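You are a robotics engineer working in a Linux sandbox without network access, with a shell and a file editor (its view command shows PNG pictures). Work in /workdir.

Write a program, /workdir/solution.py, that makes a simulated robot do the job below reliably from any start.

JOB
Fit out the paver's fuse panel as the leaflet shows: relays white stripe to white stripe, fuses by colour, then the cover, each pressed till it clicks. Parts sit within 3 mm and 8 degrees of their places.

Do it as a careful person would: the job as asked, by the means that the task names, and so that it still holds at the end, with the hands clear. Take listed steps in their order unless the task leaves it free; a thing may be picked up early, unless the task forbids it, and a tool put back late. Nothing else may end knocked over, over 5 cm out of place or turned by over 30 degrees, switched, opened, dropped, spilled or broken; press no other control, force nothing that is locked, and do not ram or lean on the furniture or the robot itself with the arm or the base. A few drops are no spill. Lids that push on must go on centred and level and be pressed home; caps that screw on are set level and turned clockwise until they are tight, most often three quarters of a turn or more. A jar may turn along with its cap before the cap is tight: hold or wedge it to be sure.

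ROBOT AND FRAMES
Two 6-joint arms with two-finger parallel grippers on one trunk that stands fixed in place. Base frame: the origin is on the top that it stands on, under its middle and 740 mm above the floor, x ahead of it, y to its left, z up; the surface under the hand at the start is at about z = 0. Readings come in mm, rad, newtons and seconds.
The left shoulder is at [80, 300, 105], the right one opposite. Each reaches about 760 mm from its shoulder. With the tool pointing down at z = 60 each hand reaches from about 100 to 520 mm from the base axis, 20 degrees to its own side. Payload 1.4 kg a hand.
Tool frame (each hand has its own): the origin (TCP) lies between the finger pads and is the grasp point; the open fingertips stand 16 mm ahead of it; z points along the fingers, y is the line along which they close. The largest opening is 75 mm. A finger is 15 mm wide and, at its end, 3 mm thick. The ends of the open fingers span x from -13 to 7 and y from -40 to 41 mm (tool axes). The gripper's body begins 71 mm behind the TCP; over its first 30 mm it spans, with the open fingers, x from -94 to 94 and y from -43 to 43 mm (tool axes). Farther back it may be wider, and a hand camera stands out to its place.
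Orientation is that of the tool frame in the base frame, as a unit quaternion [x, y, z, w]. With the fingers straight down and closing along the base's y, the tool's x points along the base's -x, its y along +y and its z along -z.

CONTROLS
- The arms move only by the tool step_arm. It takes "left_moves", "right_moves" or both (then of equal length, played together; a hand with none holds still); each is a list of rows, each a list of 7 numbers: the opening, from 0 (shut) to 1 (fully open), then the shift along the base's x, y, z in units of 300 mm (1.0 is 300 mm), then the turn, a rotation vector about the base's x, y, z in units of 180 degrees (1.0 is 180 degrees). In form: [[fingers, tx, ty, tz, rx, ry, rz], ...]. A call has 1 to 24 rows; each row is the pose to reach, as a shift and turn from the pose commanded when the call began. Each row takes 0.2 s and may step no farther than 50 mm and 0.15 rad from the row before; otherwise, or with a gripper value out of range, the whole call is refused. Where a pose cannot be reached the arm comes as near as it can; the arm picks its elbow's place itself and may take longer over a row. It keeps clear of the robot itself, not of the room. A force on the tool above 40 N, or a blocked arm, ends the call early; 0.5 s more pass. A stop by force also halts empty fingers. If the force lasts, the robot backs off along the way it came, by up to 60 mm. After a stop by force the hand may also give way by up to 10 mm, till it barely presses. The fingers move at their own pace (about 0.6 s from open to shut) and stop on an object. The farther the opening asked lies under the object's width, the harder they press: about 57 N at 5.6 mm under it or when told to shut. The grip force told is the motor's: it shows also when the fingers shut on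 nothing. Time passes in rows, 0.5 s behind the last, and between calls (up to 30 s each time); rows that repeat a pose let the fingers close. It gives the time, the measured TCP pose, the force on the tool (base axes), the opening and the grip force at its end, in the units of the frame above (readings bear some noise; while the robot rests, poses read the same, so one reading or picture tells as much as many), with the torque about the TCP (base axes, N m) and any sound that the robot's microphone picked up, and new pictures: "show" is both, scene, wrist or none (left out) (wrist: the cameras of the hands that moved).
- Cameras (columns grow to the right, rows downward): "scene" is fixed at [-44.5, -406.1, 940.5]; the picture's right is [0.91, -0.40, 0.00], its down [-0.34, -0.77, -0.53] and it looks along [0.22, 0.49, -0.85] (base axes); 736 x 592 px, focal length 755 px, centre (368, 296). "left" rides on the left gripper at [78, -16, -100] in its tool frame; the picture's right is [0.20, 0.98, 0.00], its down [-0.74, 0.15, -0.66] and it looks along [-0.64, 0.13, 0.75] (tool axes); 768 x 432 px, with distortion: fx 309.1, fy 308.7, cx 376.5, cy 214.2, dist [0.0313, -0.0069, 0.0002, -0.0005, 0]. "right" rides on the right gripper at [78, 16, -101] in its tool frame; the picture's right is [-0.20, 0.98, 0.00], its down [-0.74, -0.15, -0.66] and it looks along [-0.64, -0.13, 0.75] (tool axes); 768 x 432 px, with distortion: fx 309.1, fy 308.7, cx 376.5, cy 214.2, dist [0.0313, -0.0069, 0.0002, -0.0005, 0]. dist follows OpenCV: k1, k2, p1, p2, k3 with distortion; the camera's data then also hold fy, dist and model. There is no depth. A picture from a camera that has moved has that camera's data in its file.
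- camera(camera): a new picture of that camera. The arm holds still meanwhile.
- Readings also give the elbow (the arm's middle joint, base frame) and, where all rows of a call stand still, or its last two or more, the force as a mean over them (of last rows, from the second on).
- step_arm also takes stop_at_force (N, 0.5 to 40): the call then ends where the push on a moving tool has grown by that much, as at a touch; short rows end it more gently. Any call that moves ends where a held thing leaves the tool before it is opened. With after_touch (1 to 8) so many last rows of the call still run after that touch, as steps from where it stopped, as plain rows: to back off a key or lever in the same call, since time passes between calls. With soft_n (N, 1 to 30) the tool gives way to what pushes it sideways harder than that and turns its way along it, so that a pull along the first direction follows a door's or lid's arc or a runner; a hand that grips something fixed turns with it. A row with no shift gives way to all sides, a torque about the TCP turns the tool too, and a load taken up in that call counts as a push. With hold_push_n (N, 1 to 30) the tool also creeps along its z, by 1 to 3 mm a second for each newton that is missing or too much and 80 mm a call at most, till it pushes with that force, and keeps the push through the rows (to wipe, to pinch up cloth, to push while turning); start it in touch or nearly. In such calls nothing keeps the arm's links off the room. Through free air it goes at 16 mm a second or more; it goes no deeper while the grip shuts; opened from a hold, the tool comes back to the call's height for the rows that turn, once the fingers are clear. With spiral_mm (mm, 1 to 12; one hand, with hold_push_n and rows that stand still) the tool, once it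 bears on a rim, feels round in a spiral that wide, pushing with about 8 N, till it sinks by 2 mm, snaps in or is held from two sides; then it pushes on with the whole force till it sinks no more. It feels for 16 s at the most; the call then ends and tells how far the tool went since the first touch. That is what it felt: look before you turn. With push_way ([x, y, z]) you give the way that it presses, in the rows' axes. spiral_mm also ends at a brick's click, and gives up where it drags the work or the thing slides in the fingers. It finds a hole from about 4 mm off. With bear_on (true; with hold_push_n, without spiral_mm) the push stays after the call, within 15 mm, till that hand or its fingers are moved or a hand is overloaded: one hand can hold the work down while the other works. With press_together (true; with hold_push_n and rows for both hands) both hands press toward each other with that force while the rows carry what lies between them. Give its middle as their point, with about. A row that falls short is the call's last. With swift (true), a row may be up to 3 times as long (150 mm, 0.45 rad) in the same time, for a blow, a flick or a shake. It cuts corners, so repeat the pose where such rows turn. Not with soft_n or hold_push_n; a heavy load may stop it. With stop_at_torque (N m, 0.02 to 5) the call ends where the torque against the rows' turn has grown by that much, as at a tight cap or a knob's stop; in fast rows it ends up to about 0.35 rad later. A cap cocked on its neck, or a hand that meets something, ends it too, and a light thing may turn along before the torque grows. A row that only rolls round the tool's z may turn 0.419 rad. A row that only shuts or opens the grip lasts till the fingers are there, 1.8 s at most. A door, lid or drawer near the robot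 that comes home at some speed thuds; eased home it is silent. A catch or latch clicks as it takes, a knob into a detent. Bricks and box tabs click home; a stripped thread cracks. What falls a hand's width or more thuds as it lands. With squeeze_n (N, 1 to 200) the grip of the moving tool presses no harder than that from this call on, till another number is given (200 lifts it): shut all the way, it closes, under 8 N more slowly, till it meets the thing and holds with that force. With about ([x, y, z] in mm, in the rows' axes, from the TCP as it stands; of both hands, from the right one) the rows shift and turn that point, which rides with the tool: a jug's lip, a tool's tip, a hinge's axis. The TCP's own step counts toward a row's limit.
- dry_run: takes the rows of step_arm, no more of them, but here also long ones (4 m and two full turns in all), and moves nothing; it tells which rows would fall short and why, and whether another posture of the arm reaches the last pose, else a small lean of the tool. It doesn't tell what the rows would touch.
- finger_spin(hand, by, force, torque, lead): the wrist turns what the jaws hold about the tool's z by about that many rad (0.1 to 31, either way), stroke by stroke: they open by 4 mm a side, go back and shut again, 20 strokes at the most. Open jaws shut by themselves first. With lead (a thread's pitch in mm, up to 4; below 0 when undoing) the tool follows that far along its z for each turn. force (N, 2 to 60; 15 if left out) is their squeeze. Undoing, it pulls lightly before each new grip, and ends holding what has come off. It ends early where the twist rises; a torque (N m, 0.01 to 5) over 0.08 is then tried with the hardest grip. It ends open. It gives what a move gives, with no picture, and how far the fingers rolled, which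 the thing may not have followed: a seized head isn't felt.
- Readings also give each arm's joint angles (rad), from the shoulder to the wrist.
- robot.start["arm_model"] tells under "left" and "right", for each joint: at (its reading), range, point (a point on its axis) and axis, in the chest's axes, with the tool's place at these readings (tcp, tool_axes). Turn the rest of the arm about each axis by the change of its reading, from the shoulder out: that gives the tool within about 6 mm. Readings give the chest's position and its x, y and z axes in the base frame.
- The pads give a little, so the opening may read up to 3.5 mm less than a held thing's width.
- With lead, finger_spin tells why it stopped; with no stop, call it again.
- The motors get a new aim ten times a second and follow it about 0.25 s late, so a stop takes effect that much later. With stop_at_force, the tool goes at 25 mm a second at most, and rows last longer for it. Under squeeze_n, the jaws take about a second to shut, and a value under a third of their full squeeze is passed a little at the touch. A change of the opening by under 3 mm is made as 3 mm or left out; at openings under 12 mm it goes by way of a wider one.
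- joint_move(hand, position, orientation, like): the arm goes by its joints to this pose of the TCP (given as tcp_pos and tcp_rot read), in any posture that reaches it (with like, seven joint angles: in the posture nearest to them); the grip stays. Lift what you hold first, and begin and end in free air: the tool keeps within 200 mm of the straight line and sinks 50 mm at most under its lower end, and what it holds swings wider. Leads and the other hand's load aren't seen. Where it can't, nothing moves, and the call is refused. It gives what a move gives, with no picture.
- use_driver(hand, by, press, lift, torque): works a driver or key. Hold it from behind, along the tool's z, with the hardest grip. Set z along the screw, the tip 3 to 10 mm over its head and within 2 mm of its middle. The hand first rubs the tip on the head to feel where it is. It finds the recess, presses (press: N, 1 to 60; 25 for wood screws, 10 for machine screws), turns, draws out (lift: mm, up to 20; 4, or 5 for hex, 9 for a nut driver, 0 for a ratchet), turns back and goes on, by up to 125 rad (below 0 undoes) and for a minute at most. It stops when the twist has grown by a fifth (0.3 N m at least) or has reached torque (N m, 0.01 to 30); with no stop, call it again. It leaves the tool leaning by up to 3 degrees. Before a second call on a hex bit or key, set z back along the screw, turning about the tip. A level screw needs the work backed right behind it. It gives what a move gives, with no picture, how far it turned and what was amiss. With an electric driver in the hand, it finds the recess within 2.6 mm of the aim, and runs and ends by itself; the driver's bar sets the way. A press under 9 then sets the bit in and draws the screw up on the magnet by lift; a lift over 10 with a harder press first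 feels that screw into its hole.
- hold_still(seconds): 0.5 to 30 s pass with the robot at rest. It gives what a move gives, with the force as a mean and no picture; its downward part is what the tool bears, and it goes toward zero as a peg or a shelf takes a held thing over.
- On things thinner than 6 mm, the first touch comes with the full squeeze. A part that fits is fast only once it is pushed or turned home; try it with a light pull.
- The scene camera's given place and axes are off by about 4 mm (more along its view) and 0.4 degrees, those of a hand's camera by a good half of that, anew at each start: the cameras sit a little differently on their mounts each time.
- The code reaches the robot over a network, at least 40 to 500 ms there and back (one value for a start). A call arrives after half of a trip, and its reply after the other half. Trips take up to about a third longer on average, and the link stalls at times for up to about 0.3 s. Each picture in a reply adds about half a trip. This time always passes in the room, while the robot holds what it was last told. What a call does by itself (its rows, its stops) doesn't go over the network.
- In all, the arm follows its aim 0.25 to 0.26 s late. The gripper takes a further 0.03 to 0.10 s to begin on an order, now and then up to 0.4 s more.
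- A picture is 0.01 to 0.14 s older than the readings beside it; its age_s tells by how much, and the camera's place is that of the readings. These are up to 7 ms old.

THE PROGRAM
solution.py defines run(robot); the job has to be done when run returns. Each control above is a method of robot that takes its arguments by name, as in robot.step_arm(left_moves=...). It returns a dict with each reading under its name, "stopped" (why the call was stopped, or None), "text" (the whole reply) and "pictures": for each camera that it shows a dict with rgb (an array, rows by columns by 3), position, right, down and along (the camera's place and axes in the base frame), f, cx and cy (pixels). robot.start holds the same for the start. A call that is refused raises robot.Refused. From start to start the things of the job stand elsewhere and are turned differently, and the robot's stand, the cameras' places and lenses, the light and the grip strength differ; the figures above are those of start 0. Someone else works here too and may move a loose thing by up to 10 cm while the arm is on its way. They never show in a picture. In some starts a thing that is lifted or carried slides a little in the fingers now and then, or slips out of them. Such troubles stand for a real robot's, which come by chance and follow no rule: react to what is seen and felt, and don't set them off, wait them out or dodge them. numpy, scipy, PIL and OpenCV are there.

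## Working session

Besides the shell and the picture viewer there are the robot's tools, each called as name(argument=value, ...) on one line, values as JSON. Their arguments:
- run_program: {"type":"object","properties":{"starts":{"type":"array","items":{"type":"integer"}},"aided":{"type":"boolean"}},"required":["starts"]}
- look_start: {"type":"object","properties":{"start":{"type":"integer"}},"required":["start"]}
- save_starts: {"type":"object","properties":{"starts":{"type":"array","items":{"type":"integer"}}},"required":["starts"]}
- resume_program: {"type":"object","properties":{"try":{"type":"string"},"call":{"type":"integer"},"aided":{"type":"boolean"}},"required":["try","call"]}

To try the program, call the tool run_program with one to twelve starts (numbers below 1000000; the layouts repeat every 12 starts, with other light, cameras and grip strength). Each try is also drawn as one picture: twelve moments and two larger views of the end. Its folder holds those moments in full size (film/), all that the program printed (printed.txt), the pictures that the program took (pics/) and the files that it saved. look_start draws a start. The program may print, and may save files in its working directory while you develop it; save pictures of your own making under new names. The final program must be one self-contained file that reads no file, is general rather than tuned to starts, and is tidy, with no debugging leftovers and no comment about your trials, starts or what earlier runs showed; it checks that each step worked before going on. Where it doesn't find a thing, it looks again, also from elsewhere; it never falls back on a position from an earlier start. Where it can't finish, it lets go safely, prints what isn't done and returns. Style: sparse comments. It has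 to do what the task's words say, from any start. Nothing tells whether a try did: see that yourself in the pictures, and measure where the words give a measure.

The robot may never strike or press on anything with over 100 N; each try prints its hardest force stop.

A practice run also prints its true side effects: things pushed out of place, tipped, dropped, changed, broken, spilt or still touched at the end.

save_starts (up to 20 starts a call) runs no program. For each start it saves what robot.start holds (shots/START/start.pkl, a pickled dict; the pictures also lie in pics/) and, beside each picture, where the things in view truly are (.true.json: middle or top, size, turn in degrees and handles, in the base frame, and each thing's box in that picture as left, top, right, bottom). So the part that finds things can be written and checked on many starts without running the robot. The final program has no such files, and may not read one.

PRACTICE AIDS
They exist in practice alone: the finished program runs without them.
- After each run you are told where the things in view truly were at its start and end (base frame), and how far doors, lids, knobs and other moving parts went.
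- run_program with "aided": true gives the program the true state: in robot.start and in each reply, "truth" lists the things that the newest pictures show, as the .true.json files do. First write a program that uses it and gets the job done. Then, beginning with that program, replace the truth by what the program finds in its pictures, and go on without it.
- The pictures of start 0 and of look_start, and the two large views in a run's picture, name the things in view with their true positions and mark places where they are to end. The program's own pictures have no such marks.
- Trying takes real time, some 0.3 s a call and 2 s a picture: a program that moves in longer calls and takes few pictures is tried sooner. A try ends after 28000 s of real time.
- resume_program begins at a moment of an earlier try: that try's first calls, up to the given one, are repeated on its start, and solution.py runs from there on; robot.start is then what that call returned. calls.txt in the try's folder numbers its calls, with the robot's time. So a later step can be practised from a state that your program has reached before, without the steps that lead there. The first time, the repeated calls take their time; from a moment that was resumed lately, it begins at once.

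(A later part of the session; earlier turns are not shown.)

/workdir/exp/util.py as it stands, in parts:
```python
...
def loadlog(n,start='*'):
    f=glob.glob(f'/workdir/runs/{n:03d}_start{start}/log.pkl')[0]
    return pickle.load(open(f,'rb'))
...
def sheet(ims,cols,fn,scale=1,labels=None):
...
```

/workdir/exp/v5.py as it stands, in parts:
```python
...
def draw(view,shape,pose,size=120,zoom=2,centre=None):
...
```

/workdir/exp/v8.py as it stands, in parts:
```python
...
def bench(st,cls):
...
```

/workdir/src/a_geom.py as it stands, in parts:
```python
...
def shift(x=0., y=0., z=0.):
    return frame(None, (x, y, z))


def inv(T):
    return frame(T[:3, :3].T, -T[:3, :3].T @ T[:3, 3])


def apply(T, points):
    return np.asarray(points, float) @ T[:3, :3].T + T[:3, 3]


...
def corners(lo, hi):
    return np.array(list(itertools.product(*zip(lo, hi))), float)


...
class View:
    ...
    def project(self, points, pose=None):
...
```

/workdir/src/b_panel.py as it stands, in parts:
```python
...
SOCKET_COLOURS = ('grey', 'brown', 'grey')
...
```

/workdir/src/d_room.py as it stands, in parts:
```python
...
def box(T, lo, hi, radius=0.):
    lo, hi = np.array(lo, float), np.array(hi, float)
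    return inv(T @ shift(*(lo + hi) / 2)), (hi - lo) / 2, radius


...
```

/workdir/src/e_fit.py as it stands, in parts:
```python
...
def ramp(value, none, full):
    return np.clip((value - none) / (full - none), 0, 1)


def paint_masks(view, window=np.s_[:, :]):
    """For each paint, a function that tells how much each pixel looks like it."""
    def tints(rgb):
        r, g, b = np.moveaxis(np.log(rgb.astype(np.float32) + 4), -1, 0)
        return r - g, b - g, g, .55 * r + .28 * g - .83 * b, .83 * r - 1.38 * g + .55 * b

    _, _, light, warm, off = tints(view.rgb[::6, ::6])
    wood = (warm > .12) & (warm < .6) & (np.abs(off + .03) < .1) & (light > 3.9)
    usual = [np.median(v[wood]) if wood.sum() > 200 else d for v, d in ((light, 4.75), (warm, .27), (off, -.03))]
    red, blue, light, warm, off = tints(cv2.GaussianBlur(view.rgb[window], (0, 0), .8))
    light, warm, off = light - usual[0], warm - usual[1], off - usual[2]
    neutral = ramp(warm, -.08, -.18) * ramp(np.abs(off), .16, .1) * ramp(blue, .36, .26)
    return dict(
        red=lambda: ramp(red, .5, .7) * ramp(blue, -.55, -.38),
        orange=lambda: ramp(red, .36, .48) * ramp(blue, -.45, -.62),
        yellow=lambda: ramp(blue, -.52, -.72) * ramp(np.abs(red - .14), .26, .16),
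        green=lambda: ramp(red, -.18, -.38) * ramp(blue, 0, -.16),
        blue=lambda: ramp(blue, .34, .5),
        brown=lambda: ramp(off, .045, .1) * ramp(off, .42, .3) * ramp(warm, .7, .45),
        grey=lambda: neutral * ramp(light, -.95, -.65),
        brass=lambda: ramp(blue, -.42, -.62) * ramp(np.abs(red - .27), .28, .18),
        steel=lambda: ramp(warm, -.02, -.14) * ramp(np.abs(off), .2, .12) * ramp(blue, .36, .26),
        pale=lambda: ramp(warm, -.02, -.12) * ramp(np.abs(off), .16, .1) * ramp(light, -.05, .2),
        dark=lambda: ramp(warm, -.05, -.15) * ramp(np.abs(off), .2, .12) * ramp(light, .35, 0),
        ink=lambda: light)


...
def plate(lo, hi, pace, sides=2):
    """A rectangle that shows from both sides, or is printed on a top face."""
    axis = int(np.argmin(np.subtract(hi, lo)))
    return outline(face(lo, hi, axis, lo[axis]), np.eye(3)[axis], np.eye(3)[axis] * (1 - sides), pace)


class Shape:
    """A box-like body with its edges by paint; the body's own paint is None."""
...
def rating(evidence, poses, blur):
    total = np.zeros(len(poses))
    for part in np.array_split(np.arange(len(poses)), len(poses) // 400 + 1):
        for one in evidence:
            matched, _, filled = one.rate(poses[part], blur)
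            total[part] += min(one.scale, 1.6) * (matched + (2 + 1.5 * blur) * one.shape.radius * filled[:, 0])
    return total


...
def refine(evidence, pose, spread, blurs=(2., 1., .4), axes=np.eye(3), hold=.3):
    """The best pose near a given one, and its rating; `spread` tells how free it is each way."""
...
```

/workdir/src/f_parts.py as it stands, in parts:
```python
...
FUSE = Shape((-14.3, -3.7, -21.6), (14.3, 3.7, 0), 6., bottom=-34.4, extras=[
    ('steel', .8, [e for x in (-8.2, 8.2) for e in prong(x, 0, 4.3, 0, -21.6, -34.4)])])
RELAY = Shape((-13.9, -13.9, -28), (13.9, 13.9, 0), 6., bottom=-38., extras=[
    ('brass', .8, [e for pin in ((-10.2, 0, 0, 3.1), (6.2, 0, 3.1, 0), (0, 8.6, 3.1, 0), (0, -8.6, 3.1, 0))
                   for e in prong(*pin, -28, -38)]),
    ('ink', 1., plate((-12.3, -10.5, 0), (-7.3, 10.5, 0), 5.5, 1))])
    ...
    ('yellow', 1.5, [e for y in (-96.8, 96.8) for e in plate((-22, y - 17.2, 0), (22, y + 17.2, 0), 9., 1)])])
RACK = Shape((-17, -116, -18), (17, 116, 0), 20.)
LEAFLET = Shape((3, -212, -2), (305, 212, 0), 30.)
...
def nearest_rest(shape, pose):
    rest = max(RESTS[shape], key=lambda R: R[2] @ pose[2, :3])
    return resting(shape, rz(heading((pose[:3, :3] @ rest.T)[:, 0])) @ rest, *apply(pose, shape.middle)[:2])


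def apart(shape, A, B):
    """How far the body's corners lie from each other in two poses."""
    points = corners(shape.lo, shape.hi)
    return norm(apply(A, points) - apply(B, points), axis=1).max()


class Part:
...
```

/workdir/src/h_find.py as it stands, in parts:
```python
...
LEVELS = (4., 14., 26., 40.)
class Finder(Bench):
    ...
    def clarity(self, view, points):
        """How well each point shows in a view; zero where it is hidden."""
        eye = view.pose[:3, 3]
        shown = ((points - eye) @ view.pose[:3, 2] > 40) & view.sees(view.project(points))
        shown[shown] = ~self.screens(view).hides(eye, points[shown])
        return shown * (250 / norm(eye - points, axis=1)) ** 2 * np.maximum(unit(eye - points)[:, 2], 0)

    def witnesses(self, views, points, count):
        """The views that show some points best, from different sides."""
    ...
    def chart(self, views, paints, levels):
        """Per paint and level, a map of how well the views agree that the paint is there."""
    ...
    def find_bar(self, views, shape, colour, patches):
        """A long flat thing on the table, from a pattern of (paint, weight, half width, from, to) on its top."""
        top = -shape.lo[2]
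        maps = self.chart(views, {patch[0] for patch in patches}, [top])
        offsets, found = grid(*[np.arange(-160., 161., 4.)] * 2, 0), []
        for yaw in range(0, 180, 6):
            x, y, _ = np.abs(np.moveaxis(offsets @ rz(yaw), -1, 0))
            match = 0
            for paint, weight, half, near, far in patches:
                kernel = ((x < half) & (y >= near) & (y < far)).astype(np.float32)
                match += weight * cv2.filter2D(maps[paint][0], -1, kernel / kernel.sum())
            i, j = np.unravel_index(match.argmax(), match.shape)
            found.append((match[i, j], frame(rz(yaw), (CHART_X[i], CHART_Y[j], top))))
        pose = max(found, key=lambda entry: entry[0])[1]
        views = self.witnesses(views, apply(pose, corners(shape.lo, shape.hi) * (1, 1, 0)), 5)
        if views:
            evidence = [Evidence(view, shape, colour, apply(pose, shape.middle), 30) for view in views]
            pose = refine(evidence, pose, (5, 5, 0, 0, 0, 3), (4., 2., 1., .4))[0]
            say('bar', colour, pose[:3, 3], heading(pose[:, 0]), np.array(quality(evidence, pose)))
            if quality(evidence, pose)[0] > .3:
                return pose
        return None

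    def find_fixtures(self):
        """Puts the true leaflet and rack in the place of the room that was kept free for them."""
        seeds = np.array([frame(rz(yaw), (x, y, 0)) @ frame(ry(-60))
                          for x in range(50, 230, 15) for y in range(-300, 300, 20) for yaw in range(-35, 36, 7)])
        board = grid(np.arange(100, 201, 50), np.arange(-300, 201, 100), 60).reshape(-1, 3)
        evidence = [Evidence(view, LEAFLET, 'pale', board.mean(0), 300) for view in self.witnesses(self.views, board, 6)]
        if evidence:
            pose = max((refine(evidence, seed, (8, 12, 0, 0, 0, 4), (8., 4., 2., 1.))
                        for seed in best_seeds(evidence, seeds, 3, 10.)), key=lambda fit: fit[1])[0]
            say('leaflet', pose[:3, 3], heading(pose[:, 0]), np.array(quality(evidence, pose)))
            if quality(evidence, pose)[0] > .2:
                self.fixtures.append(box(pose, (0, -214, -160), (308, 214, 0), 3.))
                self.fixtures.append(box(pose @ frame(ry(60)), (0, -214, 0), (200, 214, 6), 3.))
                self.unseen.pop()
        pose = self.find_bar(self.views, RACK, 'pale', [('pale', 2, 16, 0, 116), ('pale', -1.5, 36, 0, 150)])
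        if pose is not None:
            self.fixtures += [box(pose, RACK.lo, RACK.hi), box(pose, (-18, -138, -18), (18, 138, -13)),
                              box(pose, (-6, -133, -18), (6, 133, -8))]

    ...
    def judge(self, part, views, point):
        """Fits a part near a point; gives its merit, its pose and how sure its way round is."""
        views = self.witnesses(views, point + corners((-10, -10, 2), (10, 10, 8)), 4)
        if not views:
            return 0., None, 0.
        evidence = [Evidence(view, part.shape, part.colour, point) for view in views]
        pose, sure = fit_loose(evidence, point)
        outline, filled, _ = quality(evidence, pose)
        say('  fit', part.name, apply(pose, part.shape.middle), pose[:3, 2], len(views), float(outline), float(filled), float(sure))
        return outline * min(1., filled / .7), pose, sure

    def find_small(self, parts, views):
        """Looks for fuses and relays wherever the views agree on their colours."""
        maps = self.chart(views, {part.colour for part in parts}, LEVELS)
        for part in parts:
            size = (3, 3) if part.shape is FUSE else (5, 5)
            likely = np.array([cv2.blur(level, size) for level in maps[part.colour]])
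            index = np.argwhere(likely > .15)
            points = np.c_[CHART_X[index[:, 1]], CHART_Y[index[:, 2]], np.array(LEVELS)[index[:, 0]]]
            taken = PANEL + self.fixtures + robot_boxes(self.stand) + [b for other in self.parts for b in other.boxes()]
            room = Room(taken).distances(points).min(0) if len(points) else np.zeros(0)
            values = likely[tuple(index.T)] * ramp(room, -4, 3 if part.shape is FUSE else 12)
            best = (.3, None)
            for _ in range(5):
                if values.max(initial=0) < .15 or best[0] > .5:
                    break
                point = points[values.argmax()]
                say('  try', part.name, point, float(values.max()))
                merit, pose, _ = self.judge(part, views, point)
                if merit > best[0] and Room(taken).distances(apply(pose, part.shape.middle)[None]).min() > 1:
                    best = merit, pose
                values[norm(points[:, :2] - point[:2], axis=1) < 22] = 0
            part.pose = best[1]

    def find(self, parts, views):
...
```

View /workdir/v/a.png

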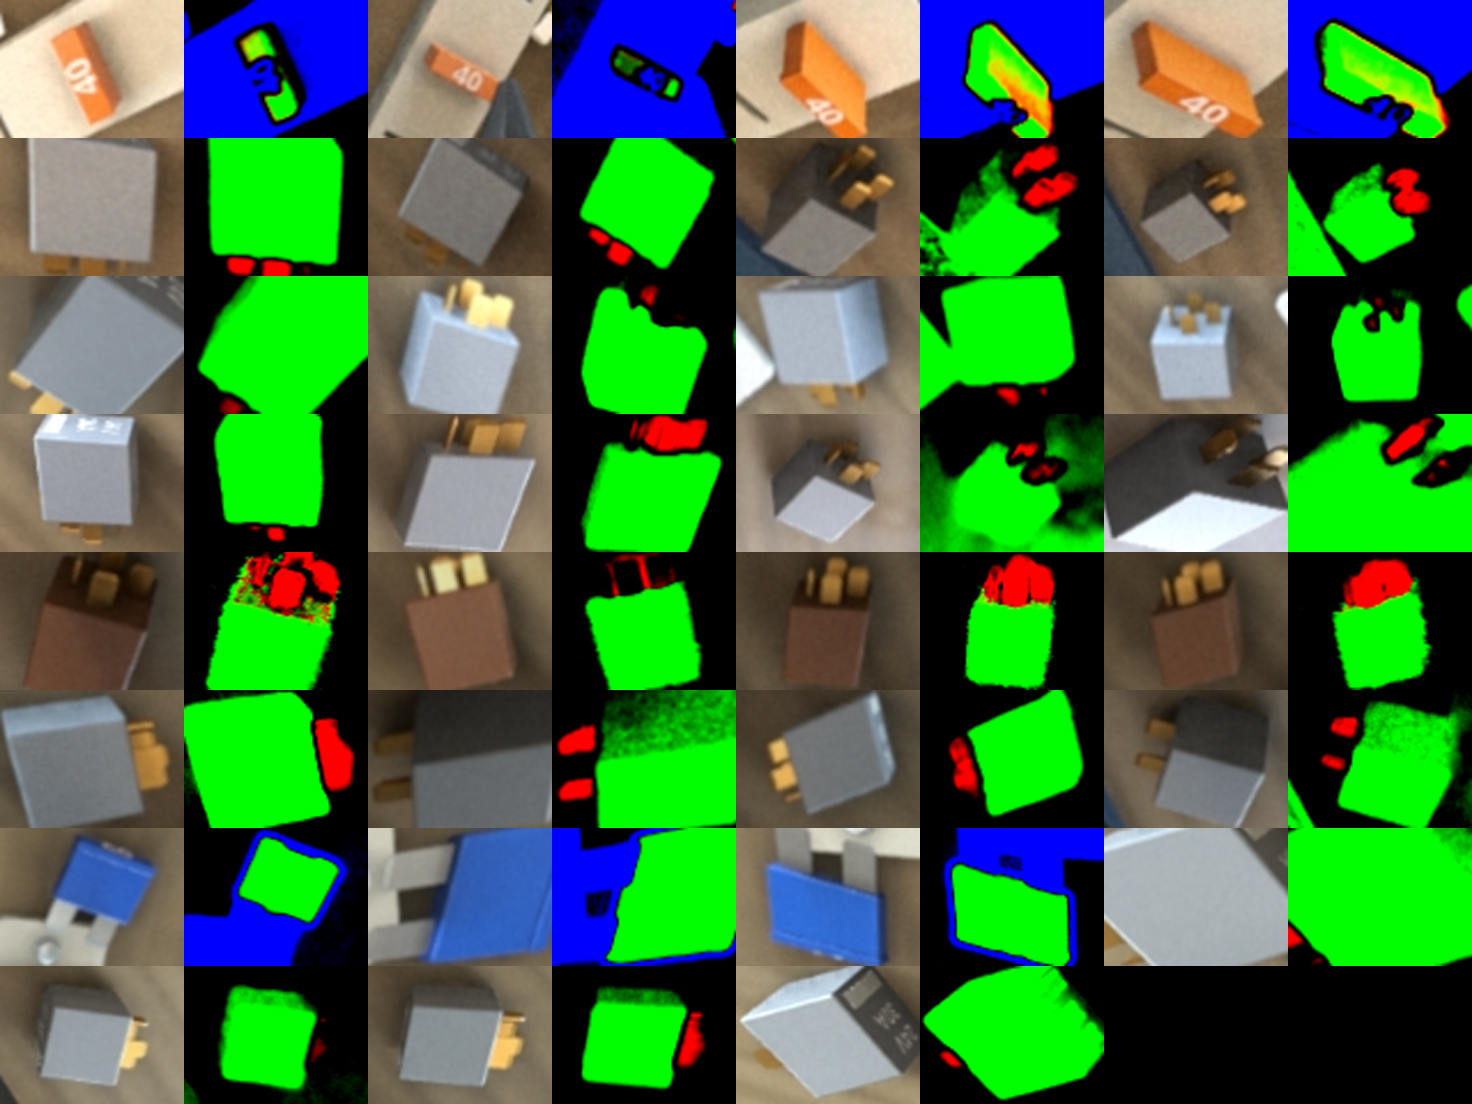

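```bash
cd /workdir && python3 - <<'E'
def sub(f,a,b):
    s=open(f).read(); assert a in s,(f,a); open(f,'w').write(s.replace(a,b))
sub('src/e_fit.py',"brass=lambda: ramp(blue, -.42, -.62) * ramp(np.abs(red - .27), .28, .18),","brass=lambda: ramp(warm + .3 * np.maximum(light, 0), .13, .27) * ramp(np.abs(off + .12), .22, .15),")
sub('src/e_fit.py',"(2 + 1.5 * blur) * one.shape.radius * filled[:, 0]","(2 + min(blur, 2.)) * min(one.shape.radius, 40.) * filled[:, 0]")
sub('src/f_parts.py',"RACK = Shape((-17, -116, -18), (17, 116, 0), 20.)","RACK = Shape((-20.5, -118, -18), (20.5, 118, 0), 20.)")
sub('src/f_parts.py',"('brass', .8,","('brass', 1.2,")
sub('src/h_find.py',"""            size = (3, 3) if part.shape is FUSE else (5, 5)
            likely = np.array([cv2.blur(level, size) for level in maps[part.colour]])
""","""            size = 3 if part.shape is FUSE else 5
            likely = np.array([(cv2.blur(level, (size, size)) - 1.2 * cv2.blur(level, (3 * size + 6,) * 2)) * (1 - z / 120)
                               for level, z in zip(maps[part.colour], LEVELS)])
""")
sub('src/h_find.py',"np.argwhere(likely > .15)","np.argwhere(likely > .08)")
sub('src/h_find.py',"values.max(initial=0) < .15","values.max(initial=0) < .08")
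sub('src/h_find.py',".min() > 1:",".min() > .7 * part.shape.half.min():")
sub('src/h_find.py',"[('pale', 2, 16, 0, 116), ('pale', -1.5, 36, 0, 150)]","[('pale', 2, 20, 0, 118), ('pale', -2, 40, 0, 150)]")
sub('src/h_find.py',"box(pose, (-18, -138, -18), (18, 138, -13))","box(pose, (-21, -138, -18), (21, 138, -13))")
E
export OMP_NUM_THREADS=1 OPENBLAS_NUM_THREADS=1; python3 exp/v8.py 24 25 26 27 28 29 > /tmp/o1 2>&1 & python3 exp/v8.py 30 31 32 33 34 35 > /tmp/o2 2>&1; wait; cat /tmp/o1 /tmp/o2 | grep -v "bar dark"
```

```text
--- 24
true leaflet [ 108.53 -160.97] -6.00 time 16.95
leaflet [ 108.25 -161.51    0.  ] -6.02 [0.95 0.59 0.53]
bar pale [-114.67 -170.89   18.  ] 0.15 [0.69 0.98 0.72]
  fit blue fuse [-132.95 -288.01   27.32] [ 0.   -0.01  1.  ] 4 0.68 0.87 0.03
gre 0.6/-0 | bro 0.9/1 | gre 0.6/1 | ora 0.7/0 | yel 0.5/0 | gre 0.6/0 | blu 1.5/0 | gre 0.5/-0 | red 0.3/-0 | cov 1.1/0
--- 25
true leaflet [152.53 -40.03] 6.00 time 16.56
leaflet [151.64 -39.15   0.  ] 5.62 [0.72 0.61 0.45]
bar pale [-115.52 -166.71   18.  ] 0.04 [0.73 0.97 0.62]
gre 0.8/0 | bro 0.9/-0 | gre 0.4/2 | ora 0.6/0 | yel 0.6/-0 | gre 1.2/0 | blu 1.2/-1 | gre 0.6/1 | red 0.5/-0 | cov 1.1/0
--- 26
true leaflet [114.79 -49.17] -20.00 time 18.23
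leaflet [114.27 -48.42   0.  ] -19.91 [1.02 0.66 0.38]
bar pale [-115.   -171.47   18.  ] 0.18 [0.8  0.9  0.84]
  fit orange fuse [-196.23  -62.77   -4.46] [-0.2   0.62 -0.76] 4 0.34 0.45 0.07
  fit orange fuse [-114.73 -156.38   28.17] [-0.01  0.    1.  ] 4 0.66 0.53 0.03
  fit orange fuse [ 29.34 -25.    31.46] [-0.82  0.02  0.57] 4 0.24 0.06 0.73
  fit orange fuse [ -96.01 -170.05    8.56] [-0.09  0.81 -0.58] 4 0.30 0.17 0.11
  fit orange fuse [-124.12 -145.85   42.77] [-0.09  0.07  0.99] 4 0.24 0.21 0.24
  fit grey relay [-159.1   158.92   13.9 ] [-0.97  0.23  0.  ] 4 0.53 0.92 0.30
  fit brown relay [-194.15  -57.75   13.9 ] [-1.    0.03  0.  ] 3 0.54 0.90 0.30
gre 0.3/1 roll1 | bro 0.2/0 | gre 0.6/1 | ora 0.6/0 | yel 0.3/-0 | gre 0.2/0 | blu 5.5/2 | gre 0.3/-0 | red 0.5/-0 | cov 1.7/0
--- 27
true leaflet [141.99 -12.71] 1.04 time 17.87
leaflet [142.27 -12.36   0.  ] 0.81 [0.77 0.72 0.61]
bar pale [-115.12 -171.51   18.  ] 0.06 [0.82 0.98 0.89]
  fit grey relay [ 282.06 -530.97   22.7 ] [-0.52 -0.85  0.07] 2 0.42 0.98 0.30
  fit grey relay [ 282.06 -530.97   22.7 ] [-0.52 -0.85  0.07] 2 0.42 0.98 0.30
  fit grey relay [-415.11 -317.67   19.84] [ 0.56  0.   -0.83] 1 0.31 1.00 0.30
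  fit grey relay [-429.1  -314.6    10.72] [ 0.56  0.01 -0.83] 1 0.30 1.00 0.30
  fit grey relay [ 152.29 -208.75   18.58] [-0.08 -0.99  0.07] 4 0.32 0.98 0.00
gre 0.8/2 | bro 0.8/-0 | gre 756.5/-24 roll0 | ora 0.5/-1 | yel 0.7/-0 | gre 0.2/0 | blu 0.3/0 | gre 0.3/-1 | red 0.9/1 | cov 0.3/0
--- 28
true leaflet [ 124.46 -112.6 ] 13.00 time 17.60
leaflet [ 124.05 -113.33    0.  ] 12.70 [0.79 0.43 0.56]
bar pale [-115.41 -164.41   18.  ] 0.01 [0.71 0.91 0.49]
  fit orange fuse [-124.55 -183.     39.98] [-1.   -0.02  0.08] 4 0.19 0.13 0.20
  fit orange fuse [-209.06   41.56    8.09] [0.09 0.01 1.  ] 4 0.26 0.10 0.19
  fit green fuse [-114.77 -118.05   27.83] [-0.02 -0.01  1.  ] 4 0.69 0.95 0.03
gre 0.2/0 | bro 0.3/1 | gre 0.1/0 | ora 0.5/0 | yel 0.5/0 | gre 0.3/0 | blu 0.6/-1 | gre 0.7/0 | red 0.6/-0 | cov 1.7/0
--- 29
true leaflet [106.64 -66.25] -3.92 time 17.07
leaflet [106.23 -67.71   0.  ] -3.69 [0.95 0.68 0.56]
bar pale [-114.74 -172.09   18.  ] -0.13 [0.79 0.96 0.83]
gre 2.0/0 | bro 1.1/-0 | gre 1.7/0 roll1 | ora 1.6/1 | yel 1.6/-1 | gre 1.3/1 | blu 1.4/0 | gre 0.9/-1 | red 1.5/-0 | cov 2.2/0
--- 30
true leaflet [ 98.23 -88.3 ] -4.00 time 17.08
leaflet [ 97.38 -87.41   0.  ] -3.89 [1.09 0.64 0.47]
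bar pale [-114.78 -162.83   18.  ] -0.16 [0.73 0.99 0.55]
gre 0.5/1 | bro 0.2/-0 | gre 0.7/-0 | ora 0.7/0 | yel 0.6/0 | gre 0.5/0 | blu 1.3/177 | gre 0.3/-1 | red 0.7/0 | cov 1.1/0
--- 31
true leaflet [125.01   8.68] -1.00 time 15.76
leaflet [124.89   9.37   0.  ] -0.56 [0.91 0.63 0.45]
bar pale [-114.85 -171.19   18.  ] -0.18 [0.77 1.   0.79]
  fit grey relay [-436.99  273.09   26.41] [-0.78  0.62  0.09] 1 0.30 1.00 0.30
  fit grey relay [-436.99  273.09   26.41] [-0.78  0.62  0.09] 1 0.30 1.00 0.30
  fit grey relay [-313.47   -4.02   31.12] [-0.1  -0.49  0.86] 1 0.30 1.00 0.30
  fit grey relay [-436.71  283.68   18.12] [ 0.9   0.   -0.43] 1 0.51 1.00 0.30
gre 0.5/0 | bro 0.5/-0 | gre 303.0/-48 roll0 | ora 0.5/0 | yel 1.1/-179 | gre 0.8/-0 | blu 1.0/13 | gre 0.5/-1 | red 0.3/0 | cov 0.6/0
--- 32
true leaflet [115.13 -27.98] -3.00 time 17.19
leaflet [114.16 -27.36   0.  ] -3.23 [0.97 0.63 0.46]
bar pale [-114.78 -174.3    18.  ] -0.10 [0.8  0.98 0.72]
  fit grey relay [-431.54  -87.2    24.25] [ 0.99 -0.16 -0.06] 1 0.25 1.00 0.06
  fit grey relay [-97.01 146.6   13.9 ] [0.15 0.99 0.  ] 4 0.53 0.82 0.08
  fit brown relay [-114.81   58.87   13.9 ] [0.02 1.   0.  ] 4 0.53 0.96 0.30
  fit grey relay [-431.54  -87.2    24.25] [ 0.99 -0.16 -0.06] 1 0.25 1.00 0.06
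  fit grey relay [-418.95  -88.36   29.23] [ 0.72 -0.   -0.7 ] 1 0.42 1.00 0.30
  fit grey relay [-93.11 152.91  10.61] [-0.18 -0.34  0.92] 4 0.45 0.89 0.01
  fit grey relay [-426.97 -160.45   23.32] [-0.98  0.11 -0.17] 1 0.49 1.00 0.01
  fit grey relay [-484.25 -245.06   13.9 ] [-0.56 -0.83  0.  ] 1 0.02 1.00 0.02
gre 0.4/0 | bro 0.2/1 | gre 399.8/-43 | ora 0.4/-0 | yel 0.7/0 | gre 0.5/-0 | blu 0.8/0 | gre 1.1/179 | red 0.9/-1 | cov 1.8/0
--- 33
true leaflet [100.13 -90.02] 3.00 time 19.51
leaflet [ 99.72 -90.82   0.  ] 3.39 [0.8  0.58 0.47]
bar pale [-114.42 -179.08   18.  ] -0.04 [0.85 1.   0.63]
  fit grey relay [-104.31  152.59   13.9 ] [ 0.68 -0.73  0.  ] 4 0.62 0.98 0.06
  fit grey relay [-429.26  405.4    13.18] [-0.71  0.69  0.13] 1 0.33 0.93 0.30
  fit grey relay [-435.79   29.64   12.6 ] [ 0.85  0.   -0.52] 2 0.32 1.00 0.30
  fit grey relay [-121.67  -57.84    5.94] [0.03 0.87 0.5 ] 4 0.34 0.99 0.02
  fit grey relay [-64.09 227.25  13.9 ] [-0.21  0.98  0.  ] 4 0.51 0.86 0.07
gre 0.4/-0 | bro 0.4/1 | gre 0.4/-2 | ora 0.5/-145 | yel 1.4/-0 | gre 0.5/0 | blu 0.6/0 | gre 0.9/-0 | red 0.5/1 | cov 1.7/0
--- 34
true leaflet [136.53 -70.97] -6.00 time 16.13
leaflet [135.28 -70.42   0.  ] -5.61 [0.71 0.79 0.42]
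bar pale [-115.07 -159.88   18.  ] -0.00 [0.8  0.98 0.8 ]
  fit grey relay [-428.6   119.76   14.56] [-0.66  0.7  -0.28] 1 0.24 1.00 0.02
  fit grey relay [-246.18    1.46   13.9 ] [ 0.58 -0.82  0.  ] 4 0.66 0.99 0.08
  fit brown relay [-107.53   16.34   13.9 ] [0.56 0.83 0.  ] 4 0.63 0.94 0.06
  fit grey relay [-428.6   119.76   14.56] [-0.66  0.7  -0.28] 1 0.24 1.00 0.02
gre 0.6/-1 | bro 0.4/1 | gre 0.7/3 roll0 | ora 0.7/-0 | yel 0.6/0 | gre 0.3/-1 | blu 0.8/1 | gre 0.3/0 | red 0.9/-0 | cov 1.8/0
--- 35
true leaflet [ 99.46 -98.33] -10.00 time 17.28
leaflet [ 98.41 -96.24   0.  ] -10.50 [0.98 0.83 0.49]
bar pale [-115.36 -174.61   18.  ] -0.42 [0.72 0.95 0.49]
  fit green fuse [-115.03 -117.88   28.15] [0.01 0.   1.  ] 4 0.60 0.86 0.01
gre 0.2/-1 | bro 0.6/0 | gre 0.8/1 | ora 0.5/-0 | yel 0.3/0 | gre 0.3/-0 | blu 0.1/1 | gre 0.3/0 | red 1.3/-0 | cov 1.3/0
```

```bash
cd /workdir && cat > exp/v10.py <<'E'
exec(open('/workdir/exp/v8.py').read())
ims=[]
for st in (27,31,32):
    D,b=bench(st,Finder); b.find_fixtures()
    M=b.chart(b.views,{'grey','brass','brown'},[14.])
    im=(np.dstack([M['brown'][0],M['grey'][0],M['brass'][0]*2]).clip(0,1)*255).astype(np.uint8)
    im=cv2.resize(im,None,fx=2.3,fy=2.3,interpolation=cv2.INTER_NEAREST)
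    for t in D['things']:
        if 'relay' in t['name']:
            p=apply(D['true'],t['centre']); cv2.circle(im,(int((p[1]+642)/4*2.3),int((p[0]+522)/4*2.3)),18,(255,255,255))
            print(st,t['name'],p,np.sort([b.clarity(v,p[None])[0] for v in b.views])[::-1][:6])
    ims.append(im)
sheet(ims,2,'v/a.png')
E
python3 exp/v10.py | grep relay
```

```text
27 grey relay [-248.62  157.02   14.  ] [0.63 0.35 0.26 0.16 0.13 0.12]
27 brown relay [-200.46   35.43   14.  ] [0.72 0.31 0.31 0.29 0.25 0.22]
27 grey relay [-110.71  118.21   14.  ] [0.69 0.44 0.33 0.28 0.26 0.25]
31 brown relay [-197.   30.   14.] [0.84 0.77 0.58 0.51 0.41 0.25]
31 grey relay [-116.   91.   14.] [0.91 0.81 0.68 0.52 0.43 0.37]
31 grey relay [-179.  132.   14.] [0.79 0.66 0.36 0.36 0.29 0.16]
32 grey relay [-98. 142.  14.] [0.63 0.42 0.37 0.34 0.32 0.18]
32 brown relay [-115.   54.   14.] [0.81 0.77 0.72 0.66 0.62 0.53]
32 grey relay [-180.  157.   14.] [0.66 0.41 0.36 0.34 0.28 0.25]
```

View /workdir/v/a.png

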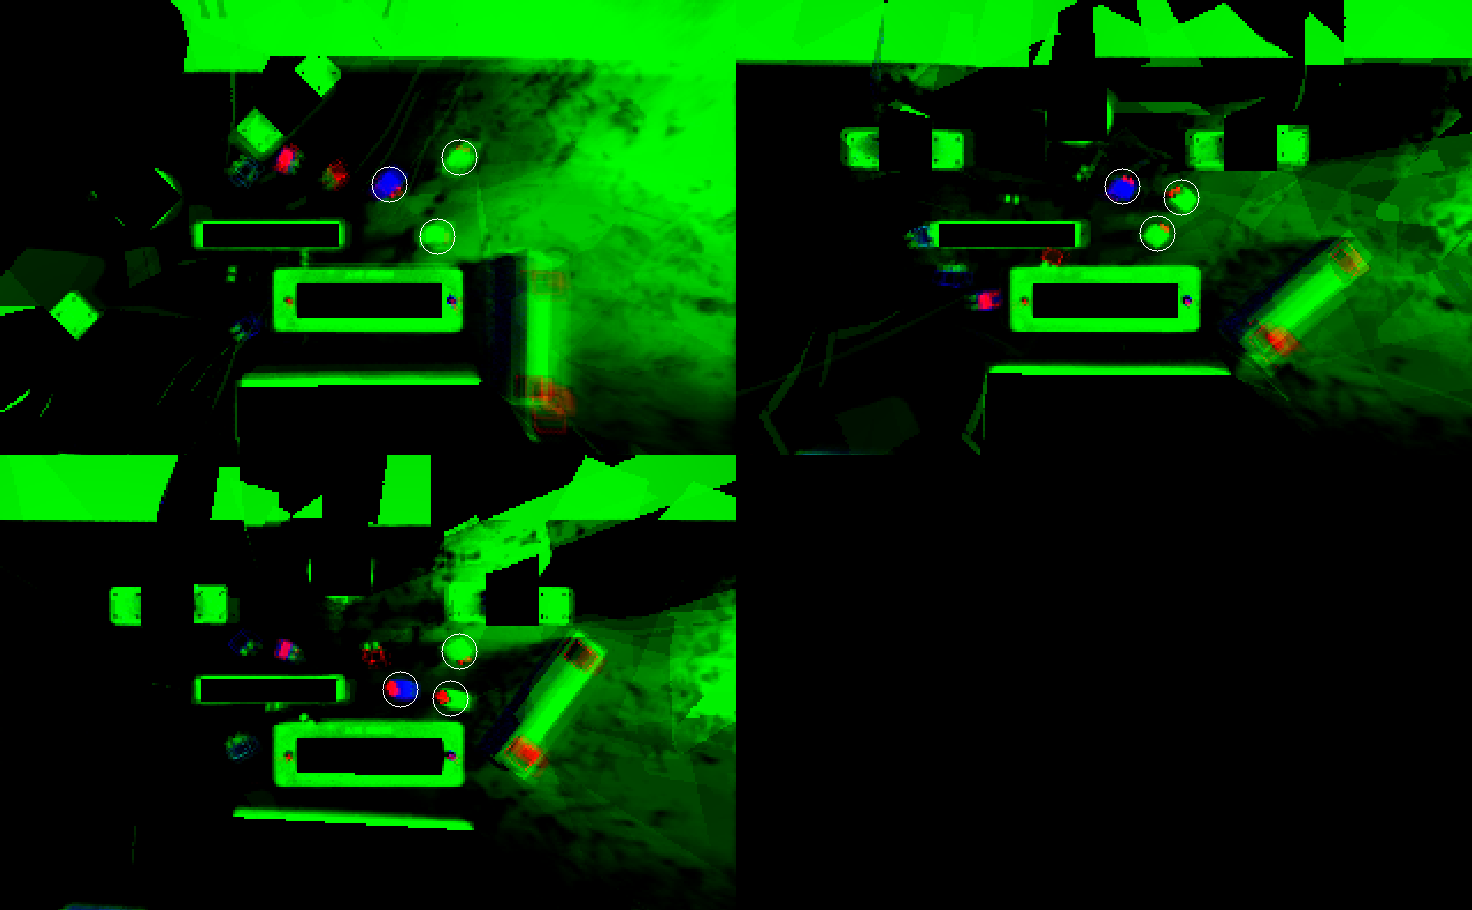

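```bash
cd /workdir && cat > exp/sub.py <<'E'
def sub(f,a,b):
    f='/workdir/src/'+f if '/' not in f else f
    s=open(f).read(); assert s.count(a)==1,(f,s.count(a),a); open(f,'w').write(s.replace(a,b))
E
python3 - <<'E'
exec(open('exp/sub.py').read())
sub('h_find.py',"""        maps = self.chart(views, {part.colour for part in parts}, LEVELS)
        for part in parts:
            size = 3 if part.shape is FUSE else 5
            likely = np.array([(cv2.blur(level, (size, size)) - 1.2 * cv2.blur(level, (3 * size + 6,) * 2)) * (1 - z / 120)
                               for level, z in zip(maps[part.colour], LEVELS)])
            index = np.argwhere(likely > .08)
""","""        maps = self.chart(views, {'brass'} | {part.colour for part in parts}, LEVELS)
        pins = .25 + .75 * ramp(cv2.dilate(cv2.blur(maps['brass'][1], (2, 2)), np.ones((13, 13))), .05, .3)
        for part in parts:
            size, power = (3, 1) if part.shape is FUSE else (5, 4 if part.colour == 'grey' else 2)
            likely = np.array([(cv2.blur(level, (size, size)) - 1.2 * cv2.blur(level, (3 * size + 6,) * 2)) * (1 - z / 120)
                               for level, z in zip(maps[part.colour] ** power, LEVELS)])
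            likely *= pins if part.shape is RELAY else 1
            index = np.argwhere(likely > .04)
""")
sub('h_find.py',"values.max(initial=0) < .08","values.max(initial=0) < .04")
sub('h_find.py',"        return outline * min(1., filled / .7), pose, sure","""        odd = apart(part.shape, pose, nearest_rest(part.shape, pose)) > 1
        return outline * min(1., filled / .6) * (1 - .15 * odd) * (1 - .25 * (len(views) == 1)), pose, sure""")
sub('h_find.py',"best = (.3, None)","best = (.33, None)")
sub('h_find.py',"pose = refine(evidence, pose, (5, 5, 0, 0, 0, 3), (4., 2., 1., .4))[0]","""pose = max((refine(evidence, pose @ shift(0, y), (4, 4, 0, 0, 0, 2), (3., 1.5, .5)) for y in (-12, 0, 12)),
                       key=lambda fit: fit[1])[0]""")
sub('f_parts.py',"RACK = Shape((-20.5, -118, -18), (20.5, 118, 0), 20.)","""RACK = Shape((-20.5, -114, -18), (20.5, 114, 0), 20., extras=[
    ('ink', .5, [e for y in range(-95, 96, 38) for e in plate((-13, y + .8, 0), (13, y - .8, 0), 9., 1)])])""")
sub('f_parts.py',"plate((-13, y + .8, 0), (13, y - .8, 0), 9., 1)","plate((-13, y - .8, 0), (13, y + .8, 0), 9., 1)")
sub('f_parts.py',"('ink', .5, [e for y in range(-95","('slit', 1., [e for y in range(-95")
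sub('e_fit.py',"        ink=lambda: light)","        ink=lambda: light,\n        slit=lambda: -light)")
E
cat >> exp/v8.py <<'E'
    if st in (24,33):
        T=inv(b.fixtures[2][0])@shift(0,0,9); vs=b.witnesses(b.views,apply(T,corners(RACK.lo,RACK.hi)*(1,1,0)),3)
        sheet([draw(v,RACK,T,380,1.3) for v in vs],3,f'v/r{st}.png')
E
export OMP_NUM_THREADS=1 OPENBLAS_NUM_THREADS=1; python3 exp/v8.py 24 25 26 27 28 29 > /tmp/o1 2>&1 & python3 exp/v8.py 30 31 32 33 34 35 > /tmp/o2 2>&1; wait; cat /tmp/o1 /tmp/o2 | grep -v "bar dark\|leaflet\|  fit"
```

```text
--- 24
bar pale [-114.72 -175.     18.  ] 0.17 [0.77 0.98 0.73]
gre 0.6/-0 | bro 0.9/1 | gre 0.6/1 | ora 0.7/0 | yel 0.5/0 | gre 0.6/0 | blu 1.5/0 | gre 0.5/-0 | red 0.3/-0 | cov 1.1/0
--- 25
bar pale [-115.45 -174.86   18.  ] 0.03 [0.76 1.   0.66]
gre 0.4/2 | bro 0.9/-0 | gre 0.8/0 | ora 0.6/0 | yel 0.6/-0 | gre 1.2/0 | blu 1.2/-1 | gre 0.6/1 | red 0.5/-0 | cov 1.2/0
--- 26
bar pale [-115.   -174.87   18.  ] 0.13 [0.77 0.91 0.83]
gre 0.3/-1 roll1 | bro 0.2/0 | gre 0.6/1 | ora 0.6/0 | yel 0.3/-0 | gre 0.2/0 | blu 5.5/2 | gre 0.3/-0 | red 0.5/-0 | cov 1.6/0
--- 27
bar pale [-115.12 -174.96   18.  ] 0.02 [0.88 0.98 0.86]
gre 0.8/2 | bro 0.8/-0 | gre 0.6/0 | ora 0.5/-1 | yel 0.7/-0 | gre 0.2/0 | blu 0.3/0 | gre 0.3/-1 | red 0.9/1 | cov 0.3/0
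--- 28
bar pale [-115.35 -175.77   18.  ] -0.02 [0.77 0.78 0.48]
gre 0.2/0 | bro 0.3/1 | gre 0.1/0 | ora 0.5/0 | yel 0.5/0 | gre 0.3/0 | blu 0.6/-1 | gre 0.7/0 | red 0.6/-0 | cov 1.7/0
--- 29
bar pale [-114.7  -174.96   18.  ] -0.09 [0.77 0.98 0.84]
gre 2.0/0 | bro 1.1/-0 | gre 1.7/0 roll1 | ora 1.6/1 | yel 1.6/-1 | gre 1.3/1 | blu 1.4/0 | gre 0.9/-1 | red 1.5/-0 | cov 2.2/0
--- 30
bar pale [-114.9  -175.31   18.  ] -0.07 [0.85 1.   0.62]
gre 0.5/1 | bro 0.2/-0 | gre 0.7/-0 | ora 0.7/0 | yel 0.6/0 | gre 0.5/0 | blu 1.3/177 | gre 0.3/-1 | red 0.7/0 | cov 1.1/0
--- 31
bar pale [-115.07 -175.01   18.  ] -0.15 [0.82 0.99 0.77]
gre 0.5/0 | bro 0.5/-0 | gre 0.6/1 | ora 0.5/0 | yel 1.1/-179 | gre 0.8/-0 | blu 1.0/13 | gre 0.5/-1 | red 0.3/0 | cov 0.6/0
--- 32
bar pale [-114.81 -175.     18.  ] -0.08 [0.76 0.98 0.72]
gre 0.5/0 | bro 0.2/1 | gre 0.3/-1 | ora 0.4/-0 | yel 0.7/0 | gre 0.5/-0 | blu 0.8/0 | gre 1.1/179 | red 0.9/-1 | cov 0.8/0
--- 33
bar pale [-114.52 -174.85   18.  ] -0.06 [0.84 1.   0.63]
gre 0.4/-0 | bro 0.4/1 | gre 0.4/-2 | ora 0.5/-145 | yel 1.4/-0 | gre 0.5/0 | blu 0.6/0 | gre 0.9/-0 | red 0.5/1 | cov 1.8/0
--- 34
bar pale [-115.07 -174.85   18.  ] 0.04 [0.81 1.   0.73]
gre 0.7/3 roll0 | bro 0.4/1 | grey relay MISSING | ora 0.7/-0 | yel 0.6/0 | gre 0.3/-1 | blu 0.8/1 | gre 0.3/0 | red 0.9/-0 | cov 1.8/0
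--- 35
bar pale [-114.9  -174.39   18.  ] -0.11 [0.76 0.92 0.49]
gre 0.2/-1 | bro 0.6/0 | gre 0.8/1 | ora 0.5/-0 | yel 0.3/0 | gre 0.3/-0 | blu 0.1/1 | gre 0.3/0 | red 1.3/-0 | cov 1.3/0
```

View /workdir/v/r33.png

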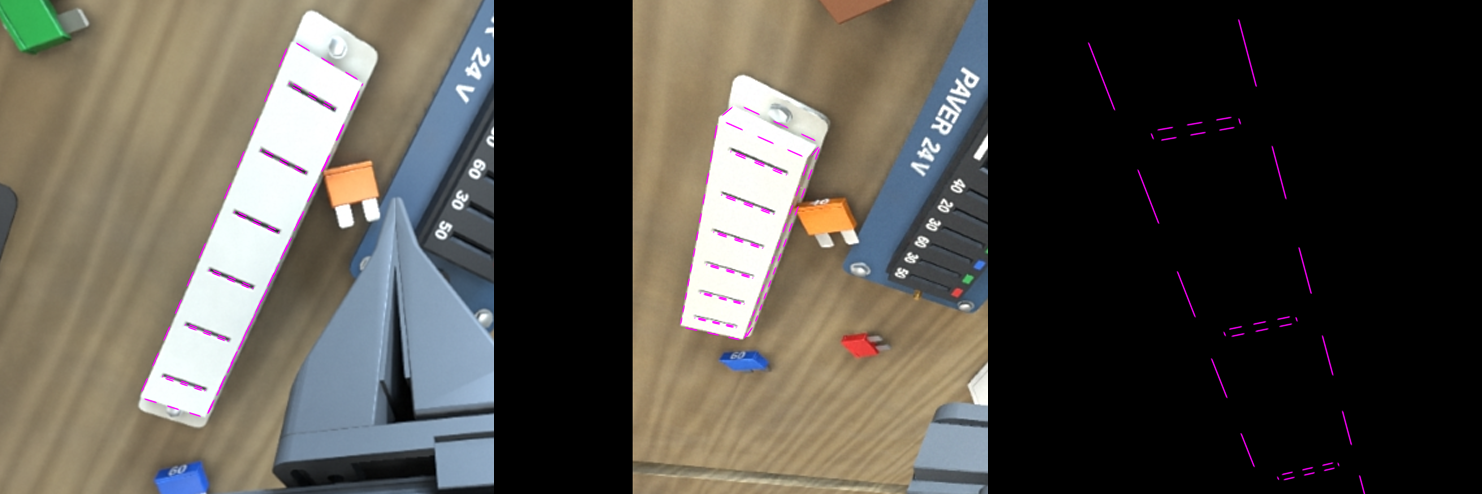

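```bash
cd /workdir
cat > exp/v11.py <<'E'
exec(open('/workdir/exp/v8.py').read())
D,b=bench(34,Finder); b.parts=[Part(RELAY,c) for c in SOCKET_COLOURS]; b.find_fixtures(); b.find(b.parts,b.views)
p=np.array([229-330,28+50,14.])
ims=[cv2.getRectSubPix(v.rgb[:,:,::-1].copy(),(120,120),tuple(map(float,v.project(p)))) for v in b.witnesses(b.views,p[None],6)]
sheet(ims,6,'v/a.png',2)
for n in (7,8,10,12,13):
    log=loadlog(n,0); print(n,[(i,d[ 'left_width']) for i,d in enumerate(log) if 'left' in d['pics'] and 20<d['left_width']<62 and d['left_finger_force']>3])
E
python3 exp/v11.py
```

```text
leaflet [135.28 -70.42   0.  ] -5.61 [0.71 0.79 0.42]
bar pale [-115.07 -174.85   18.  ] 0.04 [0.81 1.   0.73]
  try grey relay [-108.   84.   14.] 0.69
  fit grey relay [-105.82   80.97   14.31] [-0.86  0.5   0.05] 4 0.61 0.96 0.30
  try brown relay [-108.   20.   14.] 0.71
  fit brown relay [-107.53   16.34   13.9 ] [0.56 0.83 0.  ] 4 0.63 0.94 0.06
  try grey relay [-48. 352.  14.] 0.56
  fit grey relay [-45.03 345.16  13.9 ] [-0.95  0.3   0.  ] 3 0.23 0.71 0.30
  try grey relay [ 20. 344.  14.] 0.45
  fit grey relay [ 19.27 340.56  21.26] [-0.07  0.01  1.  ] 4 0.20 0.91 0.01
  try grey relay [-240. -164.   26.] 0.43
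  fit grey relay [-252.61 -164.71    9.53] [0.01 1.   0.04] 4 0.34 1.00 0.30
  try grey relay [-52. 328.  26.] 0.41
  fit grey relay [-44.91 345.16  19.95] [-0.95  0.3  -0.04] 4 0.20 0.70 0.30
  try grey relay [152. 336.  14.] 0.37
  fit grey relay [134.97 331.7   19.07] [ 1.   -0.05 -0.05] 4 0.17 0.94 0.30
7 [(22, 28.9), (23, 28.9), (29, 28.9), (30, 28.9), (31, 28.9), (32, 29.2), (33, 29.2), (40, 28.9), (41, 28.1), (42, 28.1)]
8 [(27, 28.5), (28, 28.5), (31, 28.9), (32, 28.9), (33, 28.9), (34, 28.1), (35, 28.1), (44, 28.1), (45, 28.1), (46, 28.1), (47, 28.1), (48, 28.1), (49, 28.1), (50, 28.1), (51, 28.1), (52, 28.1), (53, 28.1), (54, 28.1), (55, 28.1), (68, 27.8), (69, 27.8), (72, 27.8), (73, 27.8), (74, 27.8), (75, 27.8), (76, 27.8), (77, 27.0), (78, 27.0)]
10 [(22, 27.0), (23, 27.0), (33, 27.0), (34, 27.0), (38, 27.0), (39, 27.0)]
12 [(22, 27.0), (23, 27.0), (33, 27.0), (34, 27.0), (38, 27.0), (39, 27.0), (48, 27.0), (49, 27.0), (54, 27.0), (55, 27.0), (56, 27.0), (57, 27.0), (58, 27.0), (59, 27.0), (60, 27.0), (61, 27.0), (62, 27.0), (63, 27.0), (64, 27.0), (65, 27.0), (75, 58.5), (76, 58.5), (77, 58.5), (85, 58.5), (93, 58.5), (94, 58.5), (95, 58.5), (96, 58.5), (97, 58.5), (98, 58.5), (99, 58.5), (100, 58.5), (101, 58.5), (102, 58.5), (103, 58.5), (104, 58.5), (105, 58.5)]
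13 [(22, 27.0), (23, 27.0), (33, 27.0), (34, 27.0), (38, 27.0), (39, 27.0), (48, 27.0), (49, 27.0), (54, 27.0), (55, 27.0), (56, 27.0), (57, 27.0), (58, 27.0), (59, 27.0), (60, 27.0), (61, 27.0), (62, 27.0), (63, 27.0), (64, 27.0), (65, 27.0), (75, 58.5), (76, 58.5), (77, 58.5), (80, 58.5), (88, 58.5), (89, 58.5), (90, 58.5), (91, 58.5), (92, 58.5), (93, 58.5), (94, 58.5), (95, 58.5), (96, 58.5)]
```

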